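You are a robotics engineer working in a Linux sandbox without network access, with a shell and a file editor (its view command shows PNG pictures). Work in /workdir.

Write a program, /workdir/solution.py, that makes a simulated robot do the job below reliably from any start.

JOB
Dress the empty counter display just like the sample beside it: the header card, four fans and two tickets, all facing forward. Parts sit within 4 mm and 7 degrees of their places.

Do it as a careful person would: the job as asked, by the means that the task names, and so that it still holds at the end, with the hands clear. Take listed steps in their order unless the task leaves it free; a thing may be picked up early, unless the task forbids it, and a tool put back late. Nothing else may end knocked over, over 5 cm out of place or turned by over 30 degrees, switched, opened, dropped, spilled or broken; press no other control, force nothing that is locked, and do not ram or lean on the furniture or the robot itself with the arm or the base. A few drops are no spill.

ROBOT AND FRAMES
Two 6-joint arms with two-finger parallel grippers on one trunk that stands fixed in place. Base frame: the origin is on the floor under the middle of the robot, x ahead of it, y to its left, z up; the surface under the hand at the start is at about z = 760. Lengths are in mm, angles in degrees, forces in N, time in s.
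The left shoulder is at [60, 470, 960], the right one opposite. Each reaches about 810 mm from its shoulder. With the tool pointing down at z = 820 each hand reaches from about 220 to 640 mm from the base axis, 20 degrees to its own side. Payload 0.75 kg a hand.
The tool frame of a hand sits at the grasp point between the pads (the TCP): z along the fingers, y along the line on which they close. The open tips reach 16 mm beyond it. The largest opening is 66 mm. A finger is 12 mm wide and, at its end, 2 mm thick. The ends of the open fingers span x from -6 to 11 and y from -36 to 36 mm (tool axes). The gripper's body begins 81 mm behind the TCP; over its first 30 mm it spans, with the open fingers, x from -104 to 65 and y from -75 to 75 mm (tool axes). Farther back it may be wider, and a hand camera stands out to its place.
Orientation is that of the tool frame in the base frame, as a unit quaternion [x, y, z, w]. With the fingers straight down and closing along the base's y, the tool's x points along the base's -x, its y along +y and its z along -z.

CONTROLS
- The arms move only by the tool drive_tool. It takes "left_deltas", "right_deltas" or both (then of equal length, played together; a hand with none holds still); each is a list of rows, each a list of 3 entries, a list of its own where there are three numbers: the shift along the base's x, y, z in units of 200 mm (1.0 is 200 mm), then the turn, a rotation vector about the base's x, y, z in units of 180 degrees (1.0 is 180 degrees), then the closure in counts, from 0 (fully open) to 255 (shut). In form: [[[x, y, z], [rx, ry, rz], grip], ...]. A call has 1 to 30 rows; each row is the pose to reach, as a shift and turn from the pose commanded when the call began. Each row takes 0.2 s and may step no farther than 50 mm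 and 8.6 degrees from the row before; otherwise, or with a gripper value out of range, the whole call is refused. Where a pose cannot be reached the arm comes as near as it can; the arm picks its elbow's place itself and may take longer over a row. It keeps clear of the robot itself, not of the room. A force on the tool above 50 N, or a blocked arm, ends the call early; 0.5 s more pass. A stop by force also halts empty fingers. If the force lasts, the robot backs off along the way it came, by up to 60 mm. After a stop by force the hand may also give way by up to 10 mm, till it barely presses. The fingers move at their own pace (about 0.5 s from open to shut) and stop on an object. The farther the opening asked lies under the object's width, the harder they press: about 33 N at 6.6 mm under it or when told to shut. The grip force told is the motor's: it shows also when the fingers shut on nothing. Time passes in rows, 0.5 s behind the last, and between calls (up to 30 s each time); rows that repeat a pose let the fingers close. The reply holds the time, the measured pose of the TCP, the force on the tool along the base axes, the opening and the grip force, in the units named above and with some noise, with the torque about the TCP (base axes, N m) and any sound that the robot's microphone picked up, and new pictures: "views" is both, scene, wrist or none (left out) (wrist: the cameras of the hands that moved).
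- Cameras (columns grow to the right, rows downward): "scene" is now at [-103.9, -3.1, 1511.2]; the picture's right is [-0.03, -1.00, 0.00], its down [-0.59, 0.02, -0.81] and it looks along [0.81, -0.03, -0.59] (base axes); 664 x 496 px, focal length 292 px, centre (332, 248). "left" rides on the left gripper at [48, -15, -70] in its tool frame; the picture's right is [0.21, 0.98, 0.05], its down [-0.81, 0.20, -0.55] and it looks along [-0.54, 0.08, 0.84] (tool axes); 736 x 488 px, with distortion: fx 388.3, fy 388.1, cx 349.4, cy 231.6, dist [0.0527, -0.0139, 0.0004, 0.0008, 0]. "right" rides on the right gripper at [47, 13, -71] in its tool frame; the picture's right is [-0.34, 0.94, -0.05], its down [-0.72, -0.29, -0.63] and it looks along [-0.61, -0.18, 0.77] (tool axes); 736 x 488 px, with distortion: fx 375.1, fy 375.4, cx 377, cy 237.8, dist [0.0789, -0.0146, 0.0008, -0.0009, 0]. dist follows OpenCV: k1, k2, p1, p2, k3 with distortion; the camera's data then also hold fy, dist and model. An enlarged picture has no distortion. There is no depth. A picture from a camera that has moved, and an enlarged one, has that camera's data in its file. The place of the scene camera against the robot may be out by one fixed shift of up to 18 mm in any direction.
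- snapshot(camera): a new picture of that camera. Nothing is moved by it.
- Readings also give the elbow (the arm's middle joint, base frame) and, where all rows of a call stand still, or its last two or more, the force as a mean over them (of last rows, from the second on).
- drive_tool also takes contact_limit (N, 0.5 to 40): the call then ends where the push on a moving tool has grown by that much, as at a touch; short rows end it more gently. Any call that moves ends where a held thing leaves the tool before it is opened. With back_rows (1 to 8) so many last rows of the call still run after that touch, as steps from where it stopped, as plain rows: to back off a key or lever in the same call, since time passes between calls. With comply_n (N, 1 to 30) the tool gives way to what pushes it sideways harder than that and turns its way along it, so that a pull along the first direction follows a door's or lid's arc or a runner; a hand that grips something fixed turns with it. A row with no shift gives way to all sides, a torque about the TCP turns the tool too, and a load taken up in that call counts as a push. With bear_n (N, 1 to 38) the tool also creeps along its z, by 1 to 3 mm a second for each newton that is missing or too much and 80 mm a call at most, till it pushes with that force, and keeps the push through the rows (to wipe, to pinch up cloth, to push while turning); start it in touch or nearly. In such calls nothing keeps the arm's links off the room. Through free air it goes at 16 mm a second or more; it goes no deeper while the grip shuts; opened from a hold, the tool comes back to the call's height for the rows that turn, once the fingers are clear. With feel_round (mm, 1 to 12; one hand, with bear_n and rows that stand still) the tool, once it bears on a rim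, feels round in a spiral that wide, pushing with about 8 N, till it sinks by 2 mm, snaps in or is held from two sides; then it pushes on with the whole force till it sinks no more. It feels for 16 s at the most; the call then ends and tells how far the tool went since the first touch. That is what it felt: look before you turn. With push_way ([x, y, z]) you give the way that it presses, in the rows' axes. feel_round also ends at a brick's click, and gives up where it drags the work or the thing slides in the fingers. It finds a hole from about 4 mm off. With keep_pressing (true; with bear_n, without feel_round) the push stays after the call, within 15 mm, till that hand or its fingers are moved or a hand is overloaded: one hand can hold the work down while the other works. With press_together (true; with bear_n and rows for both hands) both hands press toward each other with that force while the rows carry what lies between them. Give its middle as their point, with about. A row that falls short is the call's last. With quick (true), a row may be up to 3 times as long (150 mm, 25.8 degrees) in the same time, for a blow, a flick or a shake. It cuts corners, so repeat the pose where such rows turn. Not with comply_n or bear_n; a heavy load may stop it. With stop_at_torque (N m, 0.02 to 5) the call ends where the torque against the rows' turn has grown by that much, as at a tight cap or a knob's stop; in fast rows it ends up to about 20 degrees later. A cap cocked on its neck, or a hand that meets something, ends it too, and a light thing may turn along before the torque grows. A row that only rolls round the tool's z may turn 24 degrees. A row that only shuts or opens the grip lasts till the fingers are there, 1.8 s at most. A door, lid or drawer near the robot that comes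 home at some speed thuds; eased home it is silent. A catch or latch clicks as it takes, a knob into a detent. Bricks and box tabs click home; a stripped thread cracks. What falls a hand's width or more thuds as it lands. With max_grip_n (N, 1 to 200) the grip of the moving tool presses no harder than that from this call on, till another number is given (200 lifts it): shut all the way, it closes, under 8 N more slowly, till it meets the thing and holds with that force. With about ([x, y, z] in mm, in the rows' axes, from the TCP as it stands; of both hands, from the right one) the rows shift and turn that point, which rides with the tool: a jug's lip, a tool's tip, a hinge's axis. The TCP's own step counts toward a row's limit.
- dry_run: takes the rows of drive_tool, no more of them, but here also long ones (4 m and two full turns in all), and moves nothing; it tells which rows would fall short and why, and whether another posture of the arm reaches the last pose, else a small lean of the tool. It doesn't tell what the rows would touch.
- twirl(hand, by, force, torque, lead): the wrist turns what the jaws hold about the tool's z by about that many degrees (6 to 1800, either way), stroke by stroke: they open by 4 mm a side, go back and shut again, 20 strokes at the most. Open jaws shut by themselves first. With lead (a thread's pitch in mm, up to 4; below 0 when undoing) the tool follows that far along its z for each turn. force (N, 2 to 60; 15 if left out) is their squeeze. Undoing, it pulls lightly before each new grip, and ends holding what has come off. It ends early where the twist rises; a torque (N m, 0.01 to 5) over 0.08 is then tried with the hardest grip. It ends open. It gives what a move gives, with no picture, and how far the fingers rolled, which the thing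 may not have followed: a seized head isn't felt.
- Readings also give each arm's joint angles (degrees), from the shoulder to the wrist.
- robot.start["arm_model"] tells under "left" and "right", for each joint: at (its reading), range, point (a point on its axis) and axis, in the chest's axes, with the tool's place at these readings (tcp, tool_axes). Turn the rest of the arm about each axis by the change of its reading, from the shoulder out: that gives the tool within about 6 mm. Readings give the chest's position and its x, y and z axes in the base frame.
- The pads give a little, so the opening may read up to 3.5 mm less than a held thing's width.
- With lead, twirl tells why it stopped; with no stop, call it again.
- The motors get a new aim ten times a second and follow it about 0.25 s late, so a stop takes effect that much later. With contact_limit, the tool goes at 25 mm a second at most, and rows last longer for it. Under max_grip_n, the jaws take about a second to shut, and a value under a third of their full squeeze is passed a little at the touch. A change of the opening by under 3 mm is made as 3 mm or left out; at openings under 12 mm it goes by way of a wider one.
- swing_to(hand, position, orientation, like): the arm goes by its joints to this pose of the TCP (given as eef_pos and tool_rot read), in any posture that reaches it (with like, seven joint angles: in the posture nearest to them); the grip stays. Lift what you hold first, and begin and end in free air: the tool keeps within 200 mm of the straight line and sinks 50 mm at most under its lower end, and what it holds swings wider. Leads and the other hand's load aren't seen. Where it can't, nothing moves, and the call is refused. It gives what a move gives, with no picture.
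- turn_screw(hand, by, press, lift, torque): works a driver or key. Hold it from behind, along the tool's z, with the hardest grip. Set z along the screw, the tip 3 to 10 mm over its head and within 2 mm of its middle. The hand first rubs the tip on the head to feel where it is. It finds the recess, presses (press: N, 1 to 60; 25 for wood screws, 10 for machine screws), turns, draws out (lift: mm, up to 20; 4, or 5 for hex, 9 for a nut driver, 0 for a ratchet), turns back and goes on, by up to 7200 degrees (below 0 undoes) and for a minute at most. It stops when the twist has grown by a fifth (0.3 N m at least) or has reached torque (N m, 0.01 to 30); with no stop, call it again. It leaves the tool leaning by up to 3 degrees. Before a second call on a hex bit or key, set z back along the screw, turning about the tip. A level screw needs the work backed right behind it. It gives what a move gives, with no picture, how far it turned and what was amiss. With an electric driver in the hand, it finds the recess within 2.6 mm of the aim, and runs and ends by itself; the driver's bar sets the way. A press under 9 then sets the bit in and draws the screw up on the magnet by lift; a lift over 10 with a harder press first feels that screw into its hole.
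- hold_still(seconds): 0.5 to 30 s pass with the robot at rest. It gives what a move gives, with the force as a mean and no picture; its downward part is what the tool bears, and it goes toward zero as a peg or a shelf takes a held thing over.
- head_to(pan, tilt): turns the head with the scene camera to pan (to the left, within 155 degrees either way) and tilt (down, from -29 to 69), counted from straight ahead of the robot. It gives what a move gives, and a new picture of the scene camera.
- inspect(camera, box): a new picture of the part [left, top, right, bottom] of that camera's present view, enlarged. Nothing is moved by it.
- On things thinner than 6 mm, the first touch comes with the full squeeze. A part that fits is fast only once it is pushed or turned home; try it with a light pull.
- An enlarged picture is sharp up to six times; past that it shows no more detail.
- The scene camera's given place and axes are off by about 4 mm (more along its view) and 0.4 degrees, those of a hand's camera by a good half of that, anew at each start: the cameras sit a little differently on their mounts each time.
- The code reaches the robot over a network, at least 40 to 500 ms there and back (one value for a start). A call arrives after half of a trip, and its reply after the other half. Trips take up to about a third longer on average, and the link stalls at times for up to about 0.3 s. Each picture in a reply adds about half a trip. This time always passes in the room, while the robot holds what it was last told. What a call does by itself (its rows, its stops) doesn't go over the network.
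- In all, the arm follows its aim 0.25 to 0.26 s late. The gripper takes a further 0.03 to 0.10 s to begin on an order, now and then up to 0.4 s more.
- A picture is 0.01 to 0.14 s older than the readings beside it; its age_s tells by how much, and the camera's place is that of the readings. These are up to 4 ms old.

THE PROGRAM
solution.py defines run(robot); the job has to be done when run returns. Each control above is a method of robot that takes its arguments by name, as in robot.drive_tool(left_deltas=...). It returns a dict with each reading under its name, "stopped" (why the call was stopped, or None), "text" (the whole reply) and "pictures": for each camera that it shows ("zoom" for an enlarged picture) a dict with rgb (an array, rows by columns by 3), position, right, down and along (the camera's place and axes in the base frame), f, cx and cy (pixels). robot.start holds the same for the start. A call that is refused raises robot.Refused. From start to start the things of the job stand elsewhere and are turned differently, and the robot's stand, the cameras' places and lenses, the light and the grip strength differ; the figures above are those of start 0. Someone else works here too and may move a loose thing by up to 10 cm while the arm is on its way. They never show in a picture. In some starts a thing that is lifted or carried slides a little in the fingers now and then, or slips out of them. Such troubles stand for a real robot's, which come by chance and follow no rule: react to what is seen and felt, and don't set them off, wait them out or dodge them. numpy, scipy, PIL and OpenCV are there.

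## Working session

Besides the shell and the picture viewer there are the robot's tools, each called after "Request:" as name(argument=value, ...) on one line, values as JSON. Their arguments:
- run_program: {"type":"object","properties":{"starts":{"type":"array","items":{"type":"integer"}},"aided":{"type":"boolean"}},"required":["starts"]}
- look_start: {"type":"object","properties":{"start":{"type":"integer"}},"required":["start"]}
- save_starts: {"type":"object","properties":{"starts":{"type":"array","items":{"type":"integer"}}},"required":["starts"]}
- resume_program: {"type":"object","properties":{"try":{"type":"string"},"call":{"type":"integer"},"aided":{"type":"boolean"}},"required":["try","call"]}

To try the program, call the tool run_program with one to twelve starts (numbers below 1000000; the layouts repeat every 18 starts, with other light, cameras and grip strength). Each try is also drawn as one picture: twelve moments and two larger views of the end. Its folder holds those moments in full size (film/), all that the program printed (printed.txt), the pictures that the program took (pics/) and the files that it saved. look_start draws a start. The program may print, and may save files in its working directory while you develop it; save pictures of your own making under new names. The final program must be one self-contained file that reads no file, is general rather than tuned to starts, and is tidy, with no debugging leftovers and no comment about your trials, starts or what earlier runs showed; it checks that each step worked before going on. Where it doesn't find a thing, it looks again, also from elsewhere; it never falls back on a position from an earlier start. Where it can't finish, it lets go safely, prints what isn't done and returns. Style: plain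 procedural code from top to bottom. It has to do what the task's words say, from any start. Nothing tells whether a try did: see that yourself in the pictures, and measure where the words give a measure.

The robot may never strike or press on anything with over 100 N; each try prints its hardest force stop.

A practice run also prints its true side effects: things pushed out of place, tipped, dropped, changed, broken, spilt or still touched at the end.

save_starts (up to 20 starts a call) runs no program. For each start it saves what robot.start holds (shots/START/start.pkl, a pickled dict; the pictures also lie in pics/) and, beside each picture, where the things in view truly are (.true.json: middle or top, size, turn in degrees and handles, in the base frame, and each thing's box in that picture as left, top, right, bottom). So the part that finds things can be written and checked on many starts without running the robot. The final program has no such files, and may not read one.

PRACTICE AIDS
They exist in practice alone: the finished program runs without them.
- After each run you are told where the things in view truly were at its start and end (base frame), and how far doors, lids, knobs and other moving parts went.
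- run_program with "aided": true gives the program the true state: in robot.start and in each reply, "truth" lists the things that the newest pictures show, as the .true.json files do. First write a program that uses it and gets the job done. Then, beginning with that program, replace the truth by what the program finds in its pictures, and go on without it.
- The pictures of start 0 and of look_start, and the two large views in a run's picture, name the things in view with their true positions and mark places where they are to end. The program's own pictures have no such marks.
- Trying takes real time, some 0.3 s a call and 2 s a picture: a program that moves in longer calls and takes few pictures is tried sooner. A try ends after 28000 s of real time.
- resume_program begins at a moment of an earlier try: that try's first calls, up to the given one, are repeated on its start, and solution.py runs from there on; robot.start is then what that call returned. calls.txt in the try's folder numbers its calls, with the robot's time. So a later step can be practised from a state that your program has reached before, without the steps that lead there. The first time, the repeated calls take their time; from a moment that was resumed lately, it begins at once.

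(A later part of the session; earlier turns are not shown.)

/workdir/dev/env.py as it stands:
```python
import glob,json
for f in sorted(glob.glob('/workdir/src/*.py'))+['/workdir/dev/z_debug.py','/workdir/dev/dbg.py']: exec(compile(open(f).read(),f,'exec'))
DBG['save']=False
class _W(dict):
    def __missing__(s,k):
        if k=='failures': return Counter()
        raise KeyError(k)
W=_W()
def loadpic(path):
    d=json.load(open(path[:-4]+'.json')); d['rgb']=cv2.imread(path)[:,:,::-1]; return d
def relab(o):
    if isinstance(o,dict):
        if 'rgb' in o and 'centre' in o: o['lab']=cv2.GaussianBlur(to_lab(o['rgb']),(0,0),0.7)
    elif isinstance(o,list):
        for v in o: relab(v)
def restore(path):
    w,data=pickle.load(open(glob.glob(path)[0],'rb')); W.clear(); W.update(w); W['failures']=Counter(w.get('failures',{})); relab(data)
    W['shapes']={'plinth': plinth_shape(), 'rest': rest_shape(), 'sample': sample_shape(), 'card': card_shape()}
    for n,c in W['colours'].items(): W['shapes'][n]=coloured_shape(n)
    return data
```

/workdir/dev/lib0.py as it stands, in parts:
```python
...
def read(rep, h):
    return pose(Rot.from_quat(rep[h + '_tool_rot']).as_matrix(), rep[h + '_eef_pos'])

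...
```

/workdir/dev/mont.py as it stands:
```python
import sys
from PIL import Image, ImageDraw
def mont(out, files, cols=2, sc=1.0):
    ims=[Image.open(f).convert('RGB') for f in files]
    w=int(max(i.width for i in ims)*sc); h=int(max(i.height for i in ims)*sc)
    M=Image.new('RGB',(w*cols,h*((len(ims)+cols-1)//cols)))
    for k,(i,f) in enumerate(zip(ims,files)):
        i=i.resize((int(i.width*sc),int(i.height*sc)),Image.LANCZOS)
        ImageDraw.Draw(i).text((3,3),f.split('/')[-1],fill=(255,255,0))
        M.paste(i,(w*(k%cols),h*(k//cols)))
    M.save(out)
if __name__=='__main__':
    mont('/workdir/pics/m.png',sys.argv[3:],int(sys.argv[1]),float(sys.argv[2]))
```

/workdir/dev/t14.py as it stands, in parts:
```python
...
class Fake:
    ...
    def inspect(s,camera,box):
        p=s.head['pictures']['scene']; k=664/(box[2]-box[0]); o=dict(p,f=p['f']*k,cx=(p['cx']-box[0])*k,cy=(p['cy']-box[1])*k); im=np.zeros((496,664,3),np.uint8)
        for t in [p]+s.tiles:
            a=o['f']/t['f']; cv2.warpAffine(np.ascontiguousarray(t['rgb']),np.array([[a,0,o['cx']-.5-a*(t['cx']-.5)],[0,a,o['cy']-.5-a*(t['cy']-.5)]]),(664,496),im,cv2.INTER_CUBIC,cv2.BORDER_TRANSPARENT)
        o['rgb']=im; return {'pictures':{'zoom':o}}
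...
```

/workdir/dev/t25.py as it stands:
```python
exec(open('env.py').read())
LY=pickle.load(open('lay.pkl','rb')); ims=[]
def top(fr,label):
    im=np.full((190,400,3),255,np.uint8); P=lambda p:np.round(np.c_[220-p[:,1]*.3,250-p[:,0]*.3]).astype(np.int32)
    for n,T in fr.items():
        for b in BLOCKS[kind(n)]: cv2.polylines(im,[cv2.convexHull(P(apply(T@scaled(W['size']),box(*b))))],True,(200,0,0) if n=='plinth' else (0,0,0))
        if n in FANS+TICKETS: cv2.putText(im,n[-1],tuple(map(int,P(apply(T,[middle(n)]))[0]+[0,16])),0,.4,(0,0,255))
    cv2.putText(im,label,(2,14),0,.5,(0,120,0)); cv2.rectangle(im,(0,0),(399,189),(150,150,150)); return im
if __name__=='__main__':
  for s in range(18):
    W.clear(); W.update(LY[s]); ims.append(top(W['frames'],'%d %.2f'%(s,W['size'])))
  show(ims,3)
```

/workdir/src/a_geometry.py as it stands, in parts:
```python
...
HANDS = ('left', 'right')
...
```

```bash
cd /workdir && export OMP_NUM_THREADS=1 OPENBLAS_NUM_THREADS=1; ls runs/019_start0/pics | grep png | tail -22; tail -12 runs/019_start0/trace.txt | cut -c1-220; python3 dev/mont.py 2 1 runs/019_start0/fit066_0.jpg runs/019_start0/pics/258_zoom.png
```

```text
236_zoom.png
237_zoom.png
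238_zoom.png
243_left.png
246_left.png
258_zoom.png
259_zoom.png
260_zoom.png
261_zoom.png
262_zoom.png
263_zoom.png
264_zoom.png
265_zoom.png
266_scene.png
267_zoom.png
268_zoom.png
269_zoom.png
270_zoom.png
271_zoom.png
272_zoom.png
273_zoom.png
274_scene.png
472 l step [-0.68 -9.86  9.13  0.35  0.84 -0.79] miss [ 0.41 -0.69  0.15  0.14  0.34 -0.57] mm [-1.75 -4.49 -5.86] w [0.16 2.36 0.6  0.2  0.34 0.16]
480 l step [  58.96  -86.74   35.68  -11.38   64.59 -159.97] miss [ 0.27  1.92  0.33  0.07 -0.22 -0.31] mm [-5.21 -4.14  6.23] w [0.16 2.36 0.6  0.2  0.34 0.16]
497 l step [-66.85  90.02 -40.55  16.8  -59.42 147.77] miss [-0.08 -0.83 -0.32 -0.   -0.41 -0.04] mm [ -3.17   3.7  -11.23] w [0.16 2.36 0.6  0.2  0.34 0.16]
501 l step [ 1.57  2.82 -2.93 -0.75 -1.65  1.74] miss [ 0.08 -0.41  0.23  0.11 -0.56 -0.06] mm [-1.68  0.21 -3.78] w [0.16 2.36 0.6  0.2  0.34 0.16]
502 l step [ 0.08 -0.41  0.23  0.11 -0.56 -0.06] miss [ 0.01  0.04 -0.33  0.09  0.56 -0.  ] mm [-0.28 -0.69 -0.88] w [0.16 2.36 0.6  0.2  0.34 0.16]
506 l step [ 0.66  7.55 -7.87 -0.24  0.57  0.81] miss [-0.05  0.37 -0.02  0.23  0.07 -0.19] mm [ 0.95 -0.63  3.98] w [0.16 2.36 0.6  0.2  0.34 0.16]
507 l step [-0.05  0.37 -0.02  0.23  0.07 -0.19] miss [-0.06  0.15  0.51  0.28 -0.37 -0.31] mm [ 1.65 -0.73  4.18] w [0.16 2.36 0.6  0.2  0.34 0.16]
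509 l step [-0.06  0.15  0.51  0.28 -0.37 -0.31] miss [ 0.    0.04  0.64 -0.21 -0.35  0.04] mm [ 2.35 -0.73  4.08] w [0.16 2.36 0.6  0.2  0.34 0.16]
512 l step [ 0.04 -0.12  0.24 -0.39 -0.25  0.8 ] miss [ 0.05 -0.15  0.18 -0.4  -0.13  0.71] mm [ 0.4   0.24 -0.47] w [0.16 2.36 0.6  0.2  0.34 0.16]
514 l step [ 0.05 -0.15  0.18 -0.4  -0.13  0.71] miss [-0.05  0.02 -0.13  0.13  0.11 -0.14] mm [-0.2   0.34 -0.57] w [0.16 2.36 0.6  0.2  0.34 0.16]
518 l step [ -0.99 -10.06   9.89   0.64   0.41  -1.32] miss [-0.26 -1.17 -0.53  0.4   0.44 -0.62] mm [ -2.69   3.73 -15.4 ] w [0.16 2.36 0.6  0.2  0.34 0.16]
527 l step [  65.04  -90.15   40.39  -15.6    61.28 -151.08] miss [ 2.68  2.45 -0.02 -0.86 -0.19  2.15] mm [-5.71 -7.24  5.53] w [0.16 2.36 0.6  0.2  0.34 0.16]
```

View /workdir/pics/m.png

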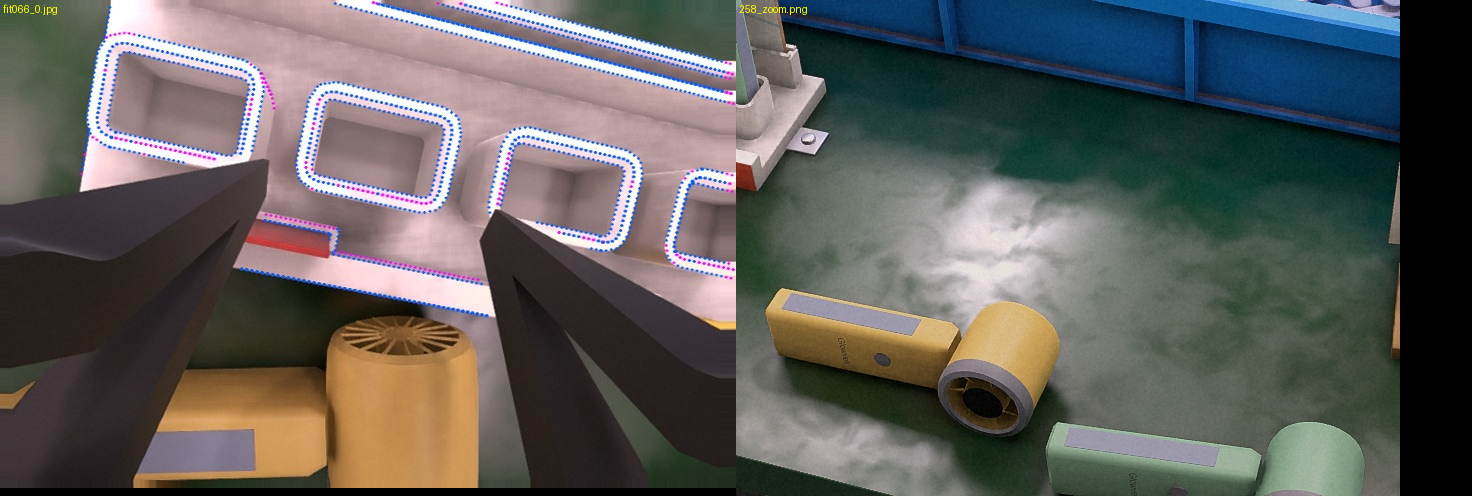

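```bash
cd /workdir && cp solution.py dev/sol_019.py && cat > solution.py <<'E'
def run(robot):
    s=robot.start
    print(s['left_grip_width'], s['left_gripper_force'], s['left_eef_pos'])
    print(s['text'][:600])
    r=robot.hold_still(seconds=1.0)
    print(r['left_grip_width'], r['left_gripper_force'])
    robot.snapshot(camera='left')
    robot.inspect(camera='scene', box=[230,150,400,280])
E
cat dev/t27.py; cat dev/ed.py; cat dev/dbg.py
```

```text
exec(open('t25.py').read().split("if __name__")[0])
for s in map(int,sys.argv[1:]):
    W.clear(); W.update(LY[s]); W['plinth home']=W['frames']['plinth']; W['reading']={'clock':0}; t=time.time()
    log=lambda *a:None
    r=better_plinth_place(list(SEATS)); o=str(seating_costs(list(SEATS),W['frames']).round(1))
    if r: o+=' %s %s %s'%(r[0],(r[2]-W['plinth home'])[:2,3],untwist(inv(W['plinth home'])@r[2])[5].round()); W['frames']['plinth']=r[2]; o+=str(seating_costs(list(SEATS),W['frames']).round(1))
    t=time.time()-t; c,order=best_order(list(SEATS),W['frames']); fr=dict(W['frames']); o+='\n    '
    for n in order: b=best_pick(n,fr); o+=' %s:%.1f/%d'%(n[0]+n[-1],b[0],b[3]); fr[n]=seat(n)
    print(s,o,round(t),flush=True)
import re
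def sub(f,a,b,n=1):
    p='/workdir/src/'+f+'.py' if '/' not in f else f; s=open(p).read(); assert s.count(a)>=1,(f,a); assert n!=1 or s.count(a)==1,(f,a,s.count(a)); open(p,'w').write(s.replace(a,b))
def fn(f,name,new):
    p='/workdir/src/'+f+'.py' if '/' not in f else f; s=open(p).read(); m=re.search(r'^def %s\(.*?(?=^\S|\Z)'%name,s,re.S|re.M); assert m,(f,name)
    open(p,'w').write(s[:m.start()]+(new.strip('\n')+'\n\n\n' if new.strip() else '')+s[m.end():])
import pickle, time, glob, sys
np.set_printoptions(precision=2,suppress=True,linewidth=170)
def draw(view, items, k=1):
    im = cv2.resize(view['rgb'], None, fx=k, fy=k, interpolation=cv2.INTER_CUBIC)
    for T, line in items:
        if not len(line['points']): continue
        for p, good in zip(pixels(view, apply(T, line['points'])), confirmed(view,T,line)):
            cv2.circle(im, tuple(int(v) for v in np.clip(np.round(((p + 0.5) * k - 0.5) * 16), -1e6, 1e6)), 12, (0, 90, 255) if good else (255, 0, 255), -1, cv2.LINE_AA, 4)
    return im
def show(ims, cols=2, name='/workdir/pics/m.png', sc=1):
    h = max(i.shape[0] for i in ims); w = max(i.shape[1] for i in ims)
    M = np.zeros((h * ((len(ims) + cols - 1) // cols), w * cols, 3), np.uint8)
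    for k, i in enumerate(ims): M[k // cols * h:k // cols * h + i.shape[0], k % cols * w:k % cols * w + i.shape[1]] = i
    if sc != 1: M = cv2.resize(M, None, fx=sc, fy=sc, interpolation=cv2.INTER_AREA)
    cv2.imwrite(name, M[:, :, ::-1])
```

Request:
resume_program(try="019_start0", call=216)

```text
start 0: the program ran to its end; ended at 519 s after 3 calls; force stops 0; side effects: sd plinth is still touched; picture: runs/020_start0/film.png
truly, at the start (base frame, mm): display plinth middle [644.0, 132.0, 778.0], turned -88.0 degrees; header card middle [630.0, -177.0, 877.0], turned -91.0 degrees; display fan middle [530.0, 187.0, 783.0], turned -97.0 degrees; display fan middle [412.0, -165.0, 783.0], turned -107.0 degrees; display fan middle [608.0, 431.0, 783.0], turned -73.0 degrees; display fan middle [436.0, 25.0, 783.0], turned -98.0 degrees; shelf ticket middle [557.0, -222.0, 788.0], turned -91.0 degrees; shelf ticket middle [558.0, -130.0, 788.0], turned -91.0 degrees; card rest middle [593.0, -177.0, 775.0], turned -91.0 degrees
truly, at the end (base frame, mm): display plinth middle [609.0, 111.0, 778.0], turned -104.0 degrees; header card middle [626.0, -183.0, 877.0], turned -94.0 degrees; display fan middle [524.0, 189.0, 783.0], turned -91.0 degrees; display fan middle [412.0, -165.0, 783.0], turned -107.0 degrees; display fan middle [608.0, 431.0, 783.0], turned -73.0 degrees; display fan middle [436.0, 25.0, 783.0], turned -98.0 degrees; shelf ticket middle [589.0, 178.0, 790.0], turned -104.0 degrees; shelf ticket middle [560.0, 59.0, 790.0], turned -105.0 degrees; trim strip middle [890.0, 142.0, 777.0], turned 70.0 degrees; trim strip middle [890.0, 97.0, 773.0], turned 75.0 degrees; trim strip middle [896.0, 165.0, 775.0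], turned 136.0 degrees; trim strip middle [900.0, 147.0, 768.0], turned 133.0 degrees; trim strip middle [897.0, 91.0, 769.0], turned 105.0 degrees; trim strip middle [904.0, 178.0, 776.0], turned 141.0 degrees; trim strip middle [906.0, 111.0, 773.0], turned 163.0 degrees; trim strip middle [846.0, -53.0, 773.0], turned 103.0 degrees
truly, parts that move: carton flap turns from 0 (shut) to 150 (open) degrees: 125 at the start, 125 to 125 on the way, 125 at the end; carton flap turns from 0 (shut) to 150 (open) degrees: 125 at the start, 125 to 125 on the way, 125 at the end
54.2 0.0 [612.2, 151.4, 792.7]
clock: 515.7
left_eef_pos: [612.2, 151.4, 792.7]
left_tool_rot: [0.962, -0.141, 0.235, 0.009]
left_ft_force: [10.6, -7.2, -1.2]
left_mean force: [8.86, -6.86, -0.44]
left_wrist_torque: [0.19, 0.22, 0.11]
left_grip_width: 54.2
left_gripper_force: 0.0
left_joint angles: [33.1, 53.6, 0.0, 59.9, -15.1, 42.0, -154.6]
left_elbow: [291.9, 318.9, 1090.2]
right_eef_pos: [200.5, -529.1, 1153.3]
right_tool_rot: [0.248, 0.955, 0.006, 0.16]
right_ft_force: [4.3, -0.5, 5.1]
right_mean force: [3.64, -0.76, 4.68]
right_wrist_torque: [-0.05, -0.27, -0.03]
right_grip_width: 66.0
right_gripper_force: 0.1
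right_j
54.2 0.0
```

```bash
cd /workdir; ls runs/020_start0/pics | grep png | tail -3; python3 dev/mont.py 2 1 $(ls runs/020_start0/pics/*.png | tail -2)
```

```text
257_left.png
258_zoom.png
```

View /workdir/pics/m.png

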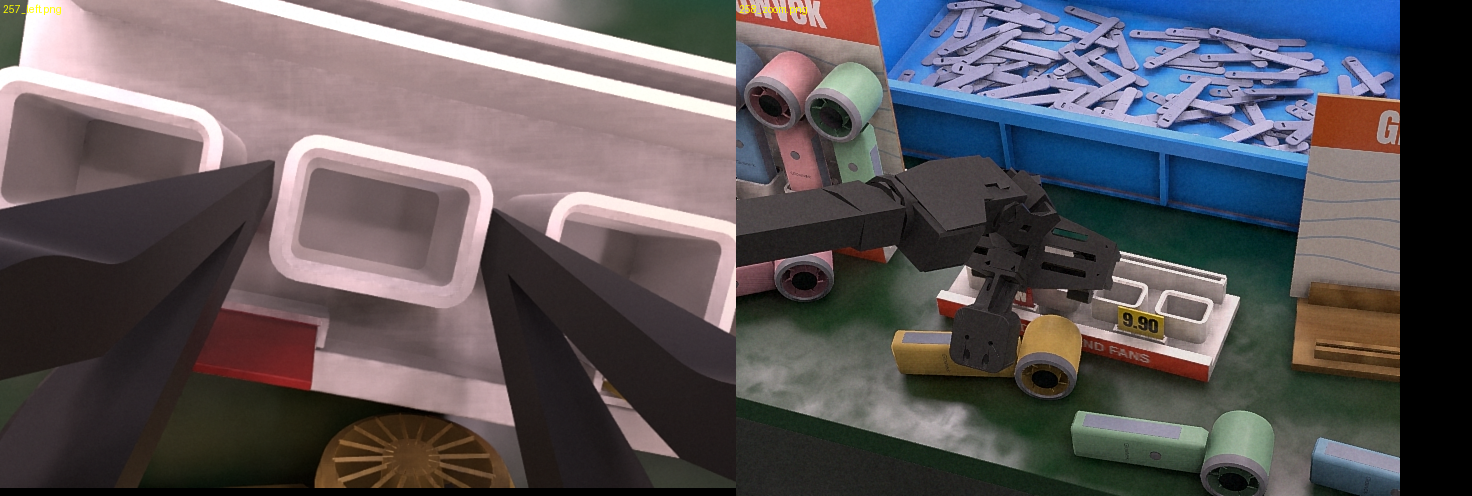

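```bash
cd /workdir/dev && export OMP_NUM_THREADS=1 OPENBLAS_NUM_THREADS=1; cat > t30.py <<'E'
exec(open('env.py').read())
s=set()
for f in sorted(glob.glob('../runs/019_start[023]/k*_stock.pkl')):
    w,_=pickle.load(open(f,'rb'))
    for h in HANDS: s.add((round(66*(1-w['grip'][h]/255),1), w['reading'][h+'_grip_width']))
print(sorted(s))
E
python3 t30.py; cd ..; for s in 1 4 6; do echo == $s; dev/lg 019_start$s 'track|find|near|fit' | tail -9; cat runs/019_start$s/printed.txt; done; echo; dev/lg 019_start2 'track|find|near' | grep -B4 -A3 SETBACK
```

```text
[(14.0, 13.4), (14.0, 13.7), (14.0, 13.8), (14.0, 14.3), (14.0, 14.4), (14.0, 14.6), (32.6, 32.7), (33.9, 32.7), (33.9, 33.8), (35.2, 35.1), (48.9, 48.9), (52.0, 52.1), (56.9, 57.1), (66.0, 65.6), (66.0, 65.9), (66.0, 66.0)]
== 1
 508 #80 shut 23.2 23.7
 510 #81 hold left fan 2 23.2 [-0.33 0.35 0.03 -0.38 -0.07 -0.26]
 520 #81 viewpoint 2.8 [-0.46 0.25 -0.86] 323.0 -22.0
 528 #82 watch [-10.43 -24.31 61.82 -0.98 0.72 0.08] [-0.13 -0. 0.28 0.34 0.23 -0.05]
 532 #83 watch [-0.16 -1.58 32.99 -0.16 -0.03 -0.22] [0.04 -0.15 -0.03 0.25 0. 0.09]
 534 #83 line [0.12 -0.14 31.94 -0.21 -0.06 0.01]
 541 #83 in [0.25 1.15 14.7 0.32 0.05 0.17]
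 541 #84 watch [0.36 0.9 15.11 0.56 0.14 0.08] [0. -0.13 0.01 0.08 0.04 0.17]
 544 #84 down [0.18 1.49 0.64 0.15 -0.09 0.3 ]
Stopped: the left arm finds no free way.
Not done: card, fan 1.
== 4
 327 #51 seating [2.48 0.89 3.76 1.54 1.05]
 327 #51 PICK card 9.9 left -98,213/0v -8
 354 #52 before [14.68 -6.45 -8.2 1.8 0.02 -0.49]
 355 #53 before [-3.94 0.94 -1.84 -0.23 0.94 -0.02]
 358 #54 before [4.93 0.93 2.98 0.27 -0.92 -0.1 ]
 366 #54 at [-0.4 -0.22 -1.24 -0.08 0.11 0.08]
 367 #54 shut 5.0 3.8
 369 #55 hold left card 4.0 [-0.71 0.7 -1.62 2.78 -0.48 0.19]
 369 #55 PASS card 7.9 -98,213/-1^ 98,212/-90v
Setback: the left arm finds no free way.
Stopped: the left arm finds no free way.
Not done: card, fan 1, fan 2, fan 3, fan 4.
== 6
 496 #62 shut 24.1 24.8
 498 #63 hold left fan 3 24.1 [-0.24 -0.48 0.01 0.07 -0.19 -0.06]
 509 #63 viewpoint 3.1 [-0.45 0.27 -0.85] 305.0 70.0
 518 #64 watch [-11.52 0.07 46.63 -0.61 0.89 -0.56] [-0.01 -0.03 0.2 0.12 0.34 0.05]
 523 #65 watch [-0.15 0.23 34.53 0.19 0.17 0.21] [0.04 0.03 0.01 -0.06 0.05 -0.04]
 529 #65 line [0.07 -0.57 32.07 0.16 0.03 -0.01]
 536 #65 in [0.77 0.24 17.5 -0.31 -0.08 -0.05]
 536 #66 watch [0.79 0.53 17.05 -0.17 -0.09 -0.18] [-0.08 -0.01 -0.05 0.01 -0.1 0.01]
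 541 #66 down [0.21 -0.21 0.93 -0.37 0.05 -0.23]
Stopped: the left arm finds no free way.
Not done: card, fan 1, fan 2.

 599 #94 STOCK {'f1': ((2.5), (1.2)), 'f2': ((1.3), (0.7)), 'f3': ((0.5), (0.8)), 't1': ((1.2), (1.5)), 't2': ((0.5), (0.4))}
 599 #94 seating [0. 0.]
 599 #94 PICK card 1.0 right 98,140/-90^ 0
 607 #94 fit r/cd 0.29(119)
 607 #95 SETBACK the card is not where it was
 612 #95 fit 0.90
 612 #96 fit s/rt 0.56(1073)
 612 #97 fit s/f4 0.82(435)
--
 612 #99 STOCK {'f1': ((2.6), (1.3)), 'f2': ((1.4), (0.8)), 'f3': ((1.0), (1.0)), 't1': ((1.1), (1.6)), 't2': ((0.5), (0.4))}
 612 #99 seating [0. 0.]
 612 #99 PICK card 1.0 right 98,100/-75v 0
 622 #99 fit r/cd 0.07(216)
 622 #100 SETBACK the card is not where it was
 628 #100 fit 0.90
 628 #101 fit s/rt 0.58(1058)
 628 #102 fit s/f4 0.81(435)
--
 693 #123 PICK card 1.0 right 98,180/-60^ 0
 746 #123 fit r/cd 0.49(35)
 746 #124 before [-6.33 4.56 -9.19 0.78 -1.56 1.02]
 749 #124 fit r/cd 0.15(93)
 749 #125 SETBACK the card is not where it was
 755 #125 fit 0.85
 755 #126 fit s/rt 0.26(1057)
 755 #127 MISSING ['rest']
```

```bash
cd /workdir && r=runs/019_start2; python3 dev/mont.py 3 0.7 $r/fit094_0.jpg $r/fit099_0.jpg $r/fit123_0.jpg $r/fit124_0.jpg $r/fit096_0.jpg $r/fit126_0.jpg; dev/lg 019_start2 'track|find|near' | awk '/#127 MISSING/{p=1} p' | cut -c1-150
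```

```text
 755 #127 MISSING ['rest']
 755 #127 fit s/rt 0.26(1057)
 755 #128 fit s/rt 0.22(168)
 755 #129 fit s/rt 0.32(976)
 755 #130 fit s/rt 0.13(652)
 755 #131 fit s/rt 0.26(1057)
 755 #132 fit s/rt 0.26(1057)
 755 #133 fit s/rt 0.34(247)
 755 #134 fit s/rt 0.34(982)
 755 #135 fit s/rt 0.33(379)
 755 #136 fit s/f4 0.74(433)
 755 #137 fit s/cd 0.68(636)
 755 #138 STOCK {'f1': ((2.4), (1.1)), 'f2': ((2.5), (1.2)), 'f3': ((0.5), (0.7)), 't1': ((1.0), (1.6)), 't2': ((0.6), (0.6))}
 755 #138 seating [0. 0.]
 755 #138 PICK card 1.3 right 98,140/-90v 0
 812 #138 fit r/cd 0.85(222)
 812 #139 before [13.01 6.46 -14.27 -0.77 0.36 0.59]
 815 #139 fit r/cd 0.88(217)
 815 #140 before [1.52 1.34 -0.15 -0.31 -0.56 0.34]
 820 #140 at [2.84 0.94 0.05 -0.1 0.26 0.24]
 821 #140 shut 4.9 3.9
 823 #140 fit r/cd 1.00(27) s/cd 1.00(698)
 823 #141 hold right card 3.0 [-0.33 -0.42 -1.86 -0.19 -7.15 0.26]
 827 #141 viewpoint 4.4 [0.53 0.11 -0.84] 364.0 -21.0
 832 #141 fit r/cd 0.96(26) l/ph 0.18(298) l/cd 0.87(206) s/ph 0.84(590) s/cd 0.76(638)
 832 #142 watch [-0.74 6.14 56.57 -0.59 -1.71 1.67] [-0.54 0.14 -1.34 0.98 0.19 0.18]
 836 #142 fit r/cd 0.89(28) l/ph 0.53(331) l/cd 0.76(233) s/ph 0.87(915) s/cd 0.95(627)
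 836 #143 watch [3.5 6.57 34.22 0.86 -2.03 -0.6 ] [2.13 0.08 1.88 -0.25 0.18 -0.57]
 839 #143 line [1.51 0.26 34.61 0.22 -1.43 0.21]
 846 #143 in [-2.16 -0.04 19.48 -0.02 0.62 0.01]
 846 #143 fit r/cd 1.00(28) l/ph 0.57(203) l/cd 0.73(189) s/ph 0.84(1008) s/cd 0.95(586)
 846 #144 watch [-5.49 1.23 20.54 -0.14 2.32 0.06] [1.4 0.1 0.73 -0.29 -1.85 0.07]
 849 #144 fit r/cd 1.00(28) l/ph 0.57(234) l/cd 0.81(210) s/ph 0.87(910) s/cd 0.93(605)
 849 #145 watch [-7.07 2.76 38.13 -0.03 3.02 0.04] [0.26 -0.1 0.5 -0.31 -0.09 0.2 ]
 854 #145 fit r/cd 1.00(28) l/ph 0.75(199) l/cd 0.82(185) s/ph 0.87(911) s/cd 0.93(631)
 854 #146 watch [2.48 -0.75 34.94 0.03 -1.65 0.49] [-0.01 -0.05 0.4 -0.27 -0.04 -0.15]
 854 #146 line [2.48 -0.75 34.94 0.03 -1.65 0.49]
 862 #146 in [-1.74 1. 17.57 0.33 -0.17 -0.02]
 862 #146 fit r/cd 1.00(28) l/ph 0.74(218) l/cd 0.98(193) s/ph 0.81(1018) s/cd 0.96(585)
 862 #147 watch [-0.77 0.6 16.47 0.27 -0.34 0.09] [0.39 -0.02 -0.14 -0.05 0.14 -0.01]
 865 #147 down [-1.17 1.2 1.46 0.57 -0.23 0.09]
 882 #147 fit 0.88
 882 #148 fit s/rt 0.25(1017)
 882 #149 MISSING ['rest']
 882 #149 fit s/rt 0.24(1042)
 882 #150 fit 0.15
 882 #151 fit s/rt 0.22(964)
 882 #152 fit 0.43
 882 #153 fit s/rt 0.24(1016)
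 882 #154 fit s/rt 0.24(1016)
 882 #155 fit 0.16
 882 #156 fit s/rt 0.21(964)
 882 #157 fit 0.12
 882 #158 fit s/f4 0.73(436)
 882 #159 STOCK {'f1': ((2.0), (1.2)), 'f2': ((2.5), (1.1)), 'f3': ((1.9), (1.3)), 'cd': ((1.5), (0.5)), 't1': ((1.2), (1.9)), 't2': ((2.8), (3.5))}
 882 #159 seating [0.]
 882 #159 PICK fan 4 6.2 right A80/-20^ 0
 938 #159 fit r/f4 0.85(315)
 938 #160 before [2.96 1.78 -14.46 0.59 0.32 -0.6 ]
 940 #160 fit r/f4 0.80(341)
 940 #161 before [1.27 -0.15 -1.36 -0.4 0.04 -0.02]
 943 #161 at [-0.45 -0.97 -0.72 -0.02 0.13 0.3 ]
 944 #161 shut 22.7 23.4
 946 #161 fit r/f4 0.59(420) s/f4 0.58(200)
 946 #162 hold right fan 4 22.7 [-0.11 0.67 0.64 -1.39 0.1 0.54]
 946 #162 PASS fan 4 6.0 A80/-20^ B60/40v
 951 #162 fit r/f4 0.58(395) s/f4 0.75(48)
 951 #163 hold right fan 4 22.7 [-0. 0.05 0.02 -0.17 0.04 0.05]
 960 #163 fit l/f4 0.69(244)
 960 #164 before [0.74 -2.6 -12.99 0.63 -1.12 -0.98]
 964 #164 fit l/f4 0.66(249)
 964 #165 before [-1.77 -2.75 0.11 0.72 -0.12 -0.69]
 967 #165 at [0.6 0.65 -0.19 0.15 0.03 0.23]
 969 #165 shut 38.1 38.8
 980 #165 fit l/f4 0.56(280) s/f4 0.79(365)
 980 #166 hold left fan 4 38.1 [-0.25 -0.5 -0.15 -0.08 -0.45 -0.35]
 980 #166 PASS fan 4 2.8 B59/40v A80/-30v
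 989 #166 fit l/f4 0.55(380) s/f4 0.89(179)
 989 #167 hold left fan 4 38.1 [0.27 -0.15 0.3 -0.18 0.39 0.39]
 997 #167 fit r/f4 0.94(196)
 997 #168 before [15.27 -14.14 -20.56 1.24 1.15 1.51]
1001 #168 fit r/f4 0.83(289)
1001 #169 before [2.57 -4.96 1.13 0.23 0.23 0.37]
1004 #169 fit r/f4 0.84(328)
1004 #170 before [-0.08 -1.85 -0.13 -0.03 -0.26 0.21]
1006 #170 at [0.43 -0.33 0.28 -0.12 0.14 0.35]
1008 #170 shut 22.7 23.4
1021 #170 fit r/f4 0.73(294) s/f4 0.78(464)
1021 #171 hold right fan 4 22.7 [-0.24 0.14 0.07 0.19 0.48 -0.31]
1028 #171 viewpoint 3.0 [0.53 0.34 -0.78] 322.0 19.0
1034 #171 fit r/ph 0.66(143) r/f4 0.97(238) l/ph 0.91(1088) l/f4 1.00(96) s/ph 0.88(908) s/f4 0.81(328)
1034 #172 watch [41.17 -29.6 74.78 -0.67 -0.01 -0.32] [0.12 0.02 -0.02 -0.08 0.28 0.08]
1040 #172 fit r/ph 0.78(385) r/f4 0.84(241) l/ph 0.92(1035) l/f4 0.61(118) s/ph 0.88(1032) s/f4 0.75(310)
1040 #173 watch [0.44 -0.2 30.24 -0.29 -0.16 -0.15] [-0.05 -0.04 0.05 0.1 -0.02 0.02]
1040 #173 line [0.44 -0.2 30.24 -0.29 -0.16 -0.15]
1049 #173 in [-0.29 0.8 15.59 0.43 -0.03 0.02]
1049 #173 fit r/ph 0.78(396) r/f4 0.90(242) l/ph 0.92(1032) l/f4 0.62(112) s/ph 0.86(1019) s/f4 0.68(279)
1049 #174 watch [-0.3 0.27 15.52 0.28 -0.02 0.77] [-0.24 0.2 0.09 -0.61 -0.08 -0.21]
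1052 #174 down [-1.13 0.92 2.25 0.01 0.46 -0.23]
1069 #174 fit 0.88
1069 #175 fit s/rt 0.25(981)
1069 #176 MISSING ['rest']
1069 #176 fit s/rt 0.25(981)
1069 #177 fit 0.39
1069 #178 fit s/rt 0.24(920)
1069 #179 fit s/rt 0.32(380)
1069 #180 fit s/rt 0.22(1011)
1069 #181 fit s/rt 0.24(1002)
1069 #182 fit 0.40
1069 #183 fit s/rt 0.23(936)
1069 #184 fit s/rt 0.31(379)
1069 #185 STOCK {'f1': ((2.1), (1.1)), 'f2': ((2.9), (1.2)), 'f3': ((0.7), (0.8)), 'f4': ((0.0), (0.8)), 'cd': ((2.0), (0.8)), 't1': ((1.3), (1.8)), '
```

View /workdir/pics/m.png

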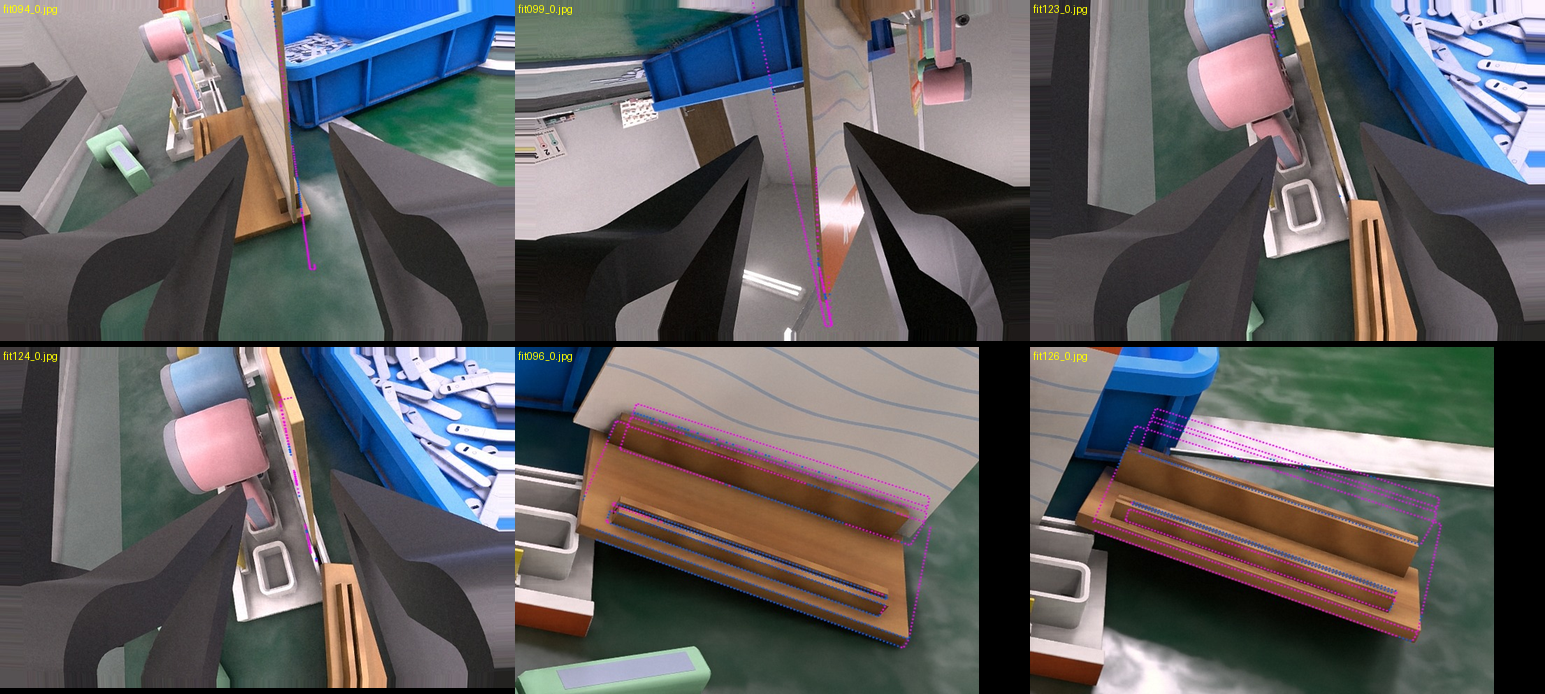

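```bash
cd /workdir && dev/lg 019_start2 'track|find|near|before|seating|viewpoint' | awk '/#127 MISSING/{exit} {print}' | cut -c1-150 | grep -v "fit [lr]/f" | awk 'NR<60 || NR>105'
```

```text
 110 #17 STOCK {}
 110 #17 PICK ticket 1 2.3 right 0,32/-40^ -7
 133 #17 fit r/t1 0.90(60) r/rt 0.74(223)
 136 #18 fit r/t1 0.91(58) r/rt 0.80(216)
 139 #19 at [0.91 0.47 -0.18 -0. -0.05 -0.12]
 140 #19 shut 1.6 2.0
 143 #19 fit r/t1 0.97(34) s/t1 0.97(62)
 143 #20 hold right ticket 1 1.6 [-0.25 0.07 -0.09 0.47 -0.03 -0.33]
 155 #20 fit r/ph 0.77(940) r/t1 0.81(36) l/ph 0.92(801) l/t1 1.00(31) s/ph 0.98(1221) s/t1 1.00(58)
 155 #21 watch [-1.8 -11.62 32.04 0.01 6.01 -0.66] [0.13 0.36 -0.27 -0.97 0.69 0.43]
 160 #21 fit r/ph 0.86(993) r/t1 0.86(36) l/ph 0.90(789) l/t1 1.00(30) s/ph 0.95(1310) s/t1 0.98(57)
 160 #22 watch [-2. -0.52 22.34 -0.36 5.68 -0.29] [-0.02 -0.04 -0.08 -0.08 -0.24 0.22]
 164 #22 line [-2.29 -0.11 20.77 0.24 6.04 0.21]
 171 #22 in [-1. 0.92 1.9 0.05 0.31 -0.32]
 171 #22 fit r/ph 0.72(871) r/t1 0.97(34) l/ph 0.94(713) l/t1 1.00(14) s/ph 0.95(1133) s/t1 0.88(25)
 171 #23 watch [0.21 0.61 2.71 -0. -1.32 -0.11] [0.19 -0.25 -0.33 0.14 -1.55 -0.13]
 174 #23 down [0.08 0.51 0.65 -0.14 -0.23 -0.1 ]
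 190 #23 fit s/ph 0.98(2377) s/t1 1.00(43)
 190 #24 fit s/rt 0.78(567) s/cd 0.96(656) s/t2 1.00(39)
 190 #25 fit s/f1 0.79(642)
 190 #26 fit s/f2 0.88(421)
 190 #27 fit s/f3 0.85(540)
 190 #28 fit s/f4 0.81(435)
 190 #29 STOCK {'t1': ((1.2), (1.0))}
 190 #29 PICK ticket 2 2.4 right 0,32/-10^ -7
 205 #29 fit r/t2 0.97(59) r/rt 0.61(345)
 209 #30 fit r/t2 0.98(59) r/rt 0.69(318)
 212 #31 at [0.45 -0.22 0.33 0.03 -0.16 -0.03]
 214 #31 shut 1.6 2.0
 216 #31 fit r/t2 1.00(25) s/t2 0.60(55)
 216 #32 hold right ticket 2 1.6 [0.25 0.15 0.22 0.71 1.09 0.29]
 229 #32 fit r/ph 0.90(1183) r/t2 0.78(27) l/ph 0.90(2203) l/t2 1.00(38) s/ph 0.95(1349) s/t2 0.98(60)
 229 #33 watch [-1.36 -10.79 42.26 1.19 6.33 -0.47] [0.04 0.24 -0.4 -0.86 0.29 0.57]
 235 #33 fit r/ph 0.89(1052) r/t2 0.85(26) l/ph 0.90(2159) l/t2 0.89(38) s/ph 0.95(1349) s/t2 0.95(62)
 235 #34 watch [-3.39 1.27 23.56 0. 5.92 -0.17] [0.09 -0.1 0.14 -0.07 -0.23 0.2 ]
 238 #34 line [-2.87 0.87 20.67 0.09 6. -0.11]
 245 #34 in [0.2 -0.23 2.45 0.01 0.18 -0.22]
 245 #34 fit r/ph 0.73(791) r/t2 0.96(25) l/ph 0.89(2108) l/t2 1.00(18) s/ph 0.94(1114) s/t2 0.96(28)
 245 #35 watch [0.54 0.01 3.21 0.23 0.25 -0.2 ] [0.05 -0.09 -0.13 -0.22 0.24 -0.06]
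 248 #35 down [0.59 -0.28 2.22 0.31 0.3 -0. ]
 265 #35 fit s/ph 0.96(2300) s/t1 1.00(43) s/t2 1.00(55)
 265 #36 fit s/rt 0.56(550) s/cd 0.10(650)
 265 #37 MISSING ['card']
 265 #37 fit s/cd 0.51(718)
 265 #38 fit s/f1 0.79(640)
 265 #39 fit s/f2 0.88(421)
 265 #40 fit s/f3 0.84(540)
 265 #41 fit s/f4 0.80(435)
 265 #42 STOCK {'t1': ((1.2), (1.2)), 't2': ((1.1), (0.6))}
 265 #42 PICK fan 1 3.2 right A80/30^ 0
 288 #44 at [-1.01 0.3 2.27 -0.19 0.21 -0.09]
 289 #44 shut 22.7 23.4
 291 #45 hold right fan 1 22.7 [-0.32 0.01 0.27 0.87 -0.15 0.05]
 291 #45 PASS fan 1 2.9 A80/30^ B100/-20v
 296 #46 hold right fan 1 22.4 [0.05 0.23 0.59 -0.94 -3.19 -0.27]
 313 #48 at [0.42 0.85 0.45 0.07 0.16 0.27]
 315 #48 shut 38.9 38.8
 324 #49 hold left fan 1 38.9 [0.1 -0.59 -0.16 -0.24 0.03 -0.19]
 338 #50 watch [-1.93 -0.19 54.55 -0.95 -0.11 0.23] [0.35 -0.08 -0.18 0. 0.67 -0.17]
 548 #86 watch [1.07 -1.13 31.86 -0.18 -0.15 -0.15] [0.07 0.01 -0.06 -0.05 0.03 0.01]
 552 #86 line [-0.34 0.98 31.7 -0.1 -0.22 0.08]
 559 #86 in [-2.31 0.6 24.21 -0.11 0.65 0.13]
 559 #87 watch [-1.52 0.53 24.19 -0.06 0.31 0.18] [-0.06 0.02 0.06 0.09 0.26 -0.04]
 562 #88 watch [-2.41 0.71 42.3 0.18 0.63 0.3 ] [0.03 -0.03 -0.02 0.02 0.05 0.06]
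 568 #89 watch [0.15 -0.7 34.01 -0.28 0.19 -0.2 ] [-0.01 -0.01 0.01 0.01 -0.01 -0.02]
 572 #89 line [0.21 -0.37 30.65 -0.13 -0.01 -0.13]
 578 #89 in [-0.12 -0.3 17.56 0.02 0.2 0.05]
 578 #90 watch [0.07 -0.61 17.54 0.06 0.27 0.45] [0.06 0.12 -0.08 -0.22 -0.13 -0.13]
 582 #90 down [-1.46 0.32 3.7 -0.14 0.12 0.24]
 599 #90 fit 0.90
 599 #91 fit s/rt 0.56(1072)
 599 #92 fit s/f4 0.83(435)
 599 #93 fit s/cd 0.56(691)
 599 #94 STOCK {'f1': ((2.5), (1.2)), 'f2': ((1.3), (0.7)), 'f3': ((0.5), (0.8)), 't1': ((1.2), (1.5)), 't2': ((0.5), (0.4))}
 599 #94 PICK card 1.0 right 98,140/-90^ 0
 607 #94 fit r/cd 0.29(119)
 607 #95 SETBACK the card is not where it was
 612 #95 fit 0.90
 612 #96 fit s/rt 0.56(1073)
 612 #97 fit s/f4 0.82(435)
 612 #98 fit s/cd 0.55(687)
 612 #99 STOCK {'f1': ((2.6), (1.3)), 'f2': ((1.4), (0.8)), 'f3': ((1.0), (1.0)), 't1': ((1.1), (1.6)), 't2': ((0.5), (0.4))}
 612 #99 PICK card 1.0 right 98,100/-75v 0
 622 #99 fit r/cd 0.07(216)
 622 #100 SETBACK the card is not where it was
 628 #100 fit 0.90
 628 #101 fit s/rt 0.58(1058)
 628 #102 fit s/f4 0.81(435)
 628 #103 fit s/cd 0.55(684)
 628 #104 STOCK {'f1': ((2.8), (1.3)), 'f2': ((1.4), (0.8)), 'f3': ((1.2), (1.0)), 't1': ((1.1), (1.6)), 't2': ((0.6), (0.5))}
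 628 #104 PICK card 1.1 right 98,212/-90v 0
 637 #104 fit r/cd 0.52(189)
 639 #105 fit r/cd 0.54(178)
 643 #106 at [2.28 -0.93 0.34 -0.16 -0.09 0.52]
 644 #106 shut 5.1 3.9
 647 #106 fit r/cd 0.22(85) s/cd 0.71(732)
 647 #107 hold right card 3.0 [1.55 -0.21 -3.25 -3.71 -6.03 2.7 ]
 659 #107 fit r/cd 0.35(85) l/ph 0.86(539) l/cd 0.25(110) s/ph 0.86(598) s/cd 0.73(615)
 659 #108 watch [-18.82 25.19 69.92 2.91 3.59 -1.3 ] [0.04 -0.21 0.43 1.65 -5.35 -1.6 ]
 663 #108 fit r/cd 0.31(86) l/ph 0.71(314) l/cd 0.37(199) s/ph 0.87(892) s/cd 0.75(609)
 663 #109 watch [6.22 1.31 34.14 -0.23 -2.36 -1.54] [0.21 -0.44 -0.4 1.17 0.95 0.36]
 667 #109 line [1.75 -2.72 31.91 -0.18 -1.56 0.09]
 674 #109 in [-2.18 1.4 20.72 0.3 0.49 0.24]
 674 #109 fit r/cd 0.50(84) l/ph 0.20(283) l/cd 0.38(216) s/ph 0.86(926) s/cd 0.77(578)
 674 #110 watch [-4.96 4.32 20.73 0.39 0.76 -0.83] [0.1 -0.65 2.09 1.05 -0.25 -0.01]
 677 #110 down [-2.45 4.32 8.53 0.47 0.82 -0.21]
 693 #110 fit 0.71
 693 #111 MISSING ['card']
 693 #111 fit s/cd 0.64(697)
 693 #112 fit s/rt 0.15(1042)
 693 #113 MISSING ['rest']
 693 #113 fit s/rt 0.26(1057)
 693 #114 fit s/rt 0.35(248)
 693 #115 fit s/rt 0.34(982)
 693 #116 fit s/rt 0.30(380)
 693 #117 fit s/rt 0.26(1057)
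 693 #118 fit s/rt 0.26(1056)
 693 #119 fit s/rt 0.24(162)
 693 #120 fit s/rt 0.33(981)
 693 #121 fit s/rt 0.30(380)
 693 #122 fit s/f4 0.74(433)
 693 #123 STOCK {'f1': ((2.3), (1.1)), 'f2': ((2.1), (0.9)), 'f3': ((0.9), (0.9)), 't1': ((1.0), (1.6)), 't2': ((0.7), (0.6))}
 693 #123 PICK card 1.0 right 98,180/-60^ 0
 746 #123 fit r/cd 0.49(35)
 749 #124 fit r/cd 0.15(93)
 749 #125 SETBACK the card is not where it was
 755 #125 fit 0.85
 755 #126 fit s/rt 0.26(1057)
```

```bash
cd /workdir && r=runs/019_start2; python3 dev/mont.py 3 0.7 $r/fit024_0.jpg $r/fit030_0.jpg $r/fit031_0.jpg $r/fit031_1.jpg $r/fit036_0.jpg $r/fit032_2.jpg; awk '$1>=195 && $1<=230' $r/trace.txt | cut -c1-170; ls $r/film
```

```text
204 r step [ 46.17  56.17  -1.92   4.32 -48.6  115.71] miss [-0.34 -1.14  0.02 -0.02 -0.02 -0.37] mm [-1.65  2.1  -8.14] w [0.16 2.36 0.6  0.2  0.34 0.16]
205 r step [ 0.17  5.23  1.53  0.5  -7.9  -0.75] miss [ 0.05 -0.46  0.79 -0.12 -0.38  0.13] mm [2.95 0.84 0.33] w [0.16 2.36 0.6  0.2  0.34 0.16]
207 r step [ 1.29  2.17 -1.99 -0.91 -0.7   2.1 ] miss [ 0.    0.21 -0.51 -0.13  0.08  0.08] mm [-2.57 -0.5  -0.84] w [0.16 2.36 0.6  0.2  0.34 0.16]
208 r step [ 0.    0.21 -0.51 -0.13  0.08  0.08] miss [-0.05  0.11 -0.54  0.19  0.32 -0.26] mm [-2.07 -0.8  -1.64] w [0.16 2.36 0.6  0.2  0.34 0.16]
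209 r step [-0.05  0.11 -0.54  0.19  0.32 -0.26] miss [ 0.04  0.1  -0.32 -0.04  0.17 -0.04] mm [-1.17 -0.6  -0.74] w [0.16 2.36 0.6  0.2  0.34 0.16]
211 r step [ 0.43  5.71 -0.18  0.31 -5.94 -0.37] miss [-0.13  0.14  0.19  0.23 -0.3  -0.38] mm [0.34 0.73 1.71] w [0.16 2.36 0.6  0.2  0.34 0.16]
212 r step [-0.13  0.14  0.19  0.23 -0.3  -0.38] miss [-0.13 -0.09  0.11  0.26 -0.11 -0.3 ] mm [-0.06  0.53 -0.29] w [0.16 2.36 0.6  0.2  0.34 0.16]
216 r step [-0.   -5.07 -2.21 -0.68  7.25  0.91] miss [ 0.17 -0.33 -0.06 -0.43 -0.12  0.43] mm [-1.12 -0.64 -2.87] w [0.16 2.36 0.6  0.2  0.34 0.16]
219 r step [ 19.34   4.06 -16.34   7.14  12.86  13.47] miss [ 0.44 -0.14 -0.24 -0.31  0.42  0.77] mm [ 2.14 -2.24 -2.1 ] w [0.16 2.36 0.6  0.2  0.34 0.16]
220 r step [ 1.45  5.46  0.6   0.49 -5.92  0.28] miss [-0.12  0.28 -0.17  0.17  0.22  0.17] mm [-0.21  0.46  1.58] w [0.16 2.36 0.6  0.2  0.34 0.16]
229 l step [-79.8   88.38 -52.99 -17.7  -43.53  31.39] miss [ 0.07 -1.49 -0.54 -0.31 -0.1   0.15] mm [ -2.51   2.94 -20.1 ] w [0.16 2.36 0.6  0.2  0.34 0.16]
00_0s.png
01_53s.png
02_105s.png
03_183s.png
04_307s.png
05_483s.png
06_705s.png
07_767s.png
08_846s.png
09_917s.png
10_1081s.png
11_1115s.png
```

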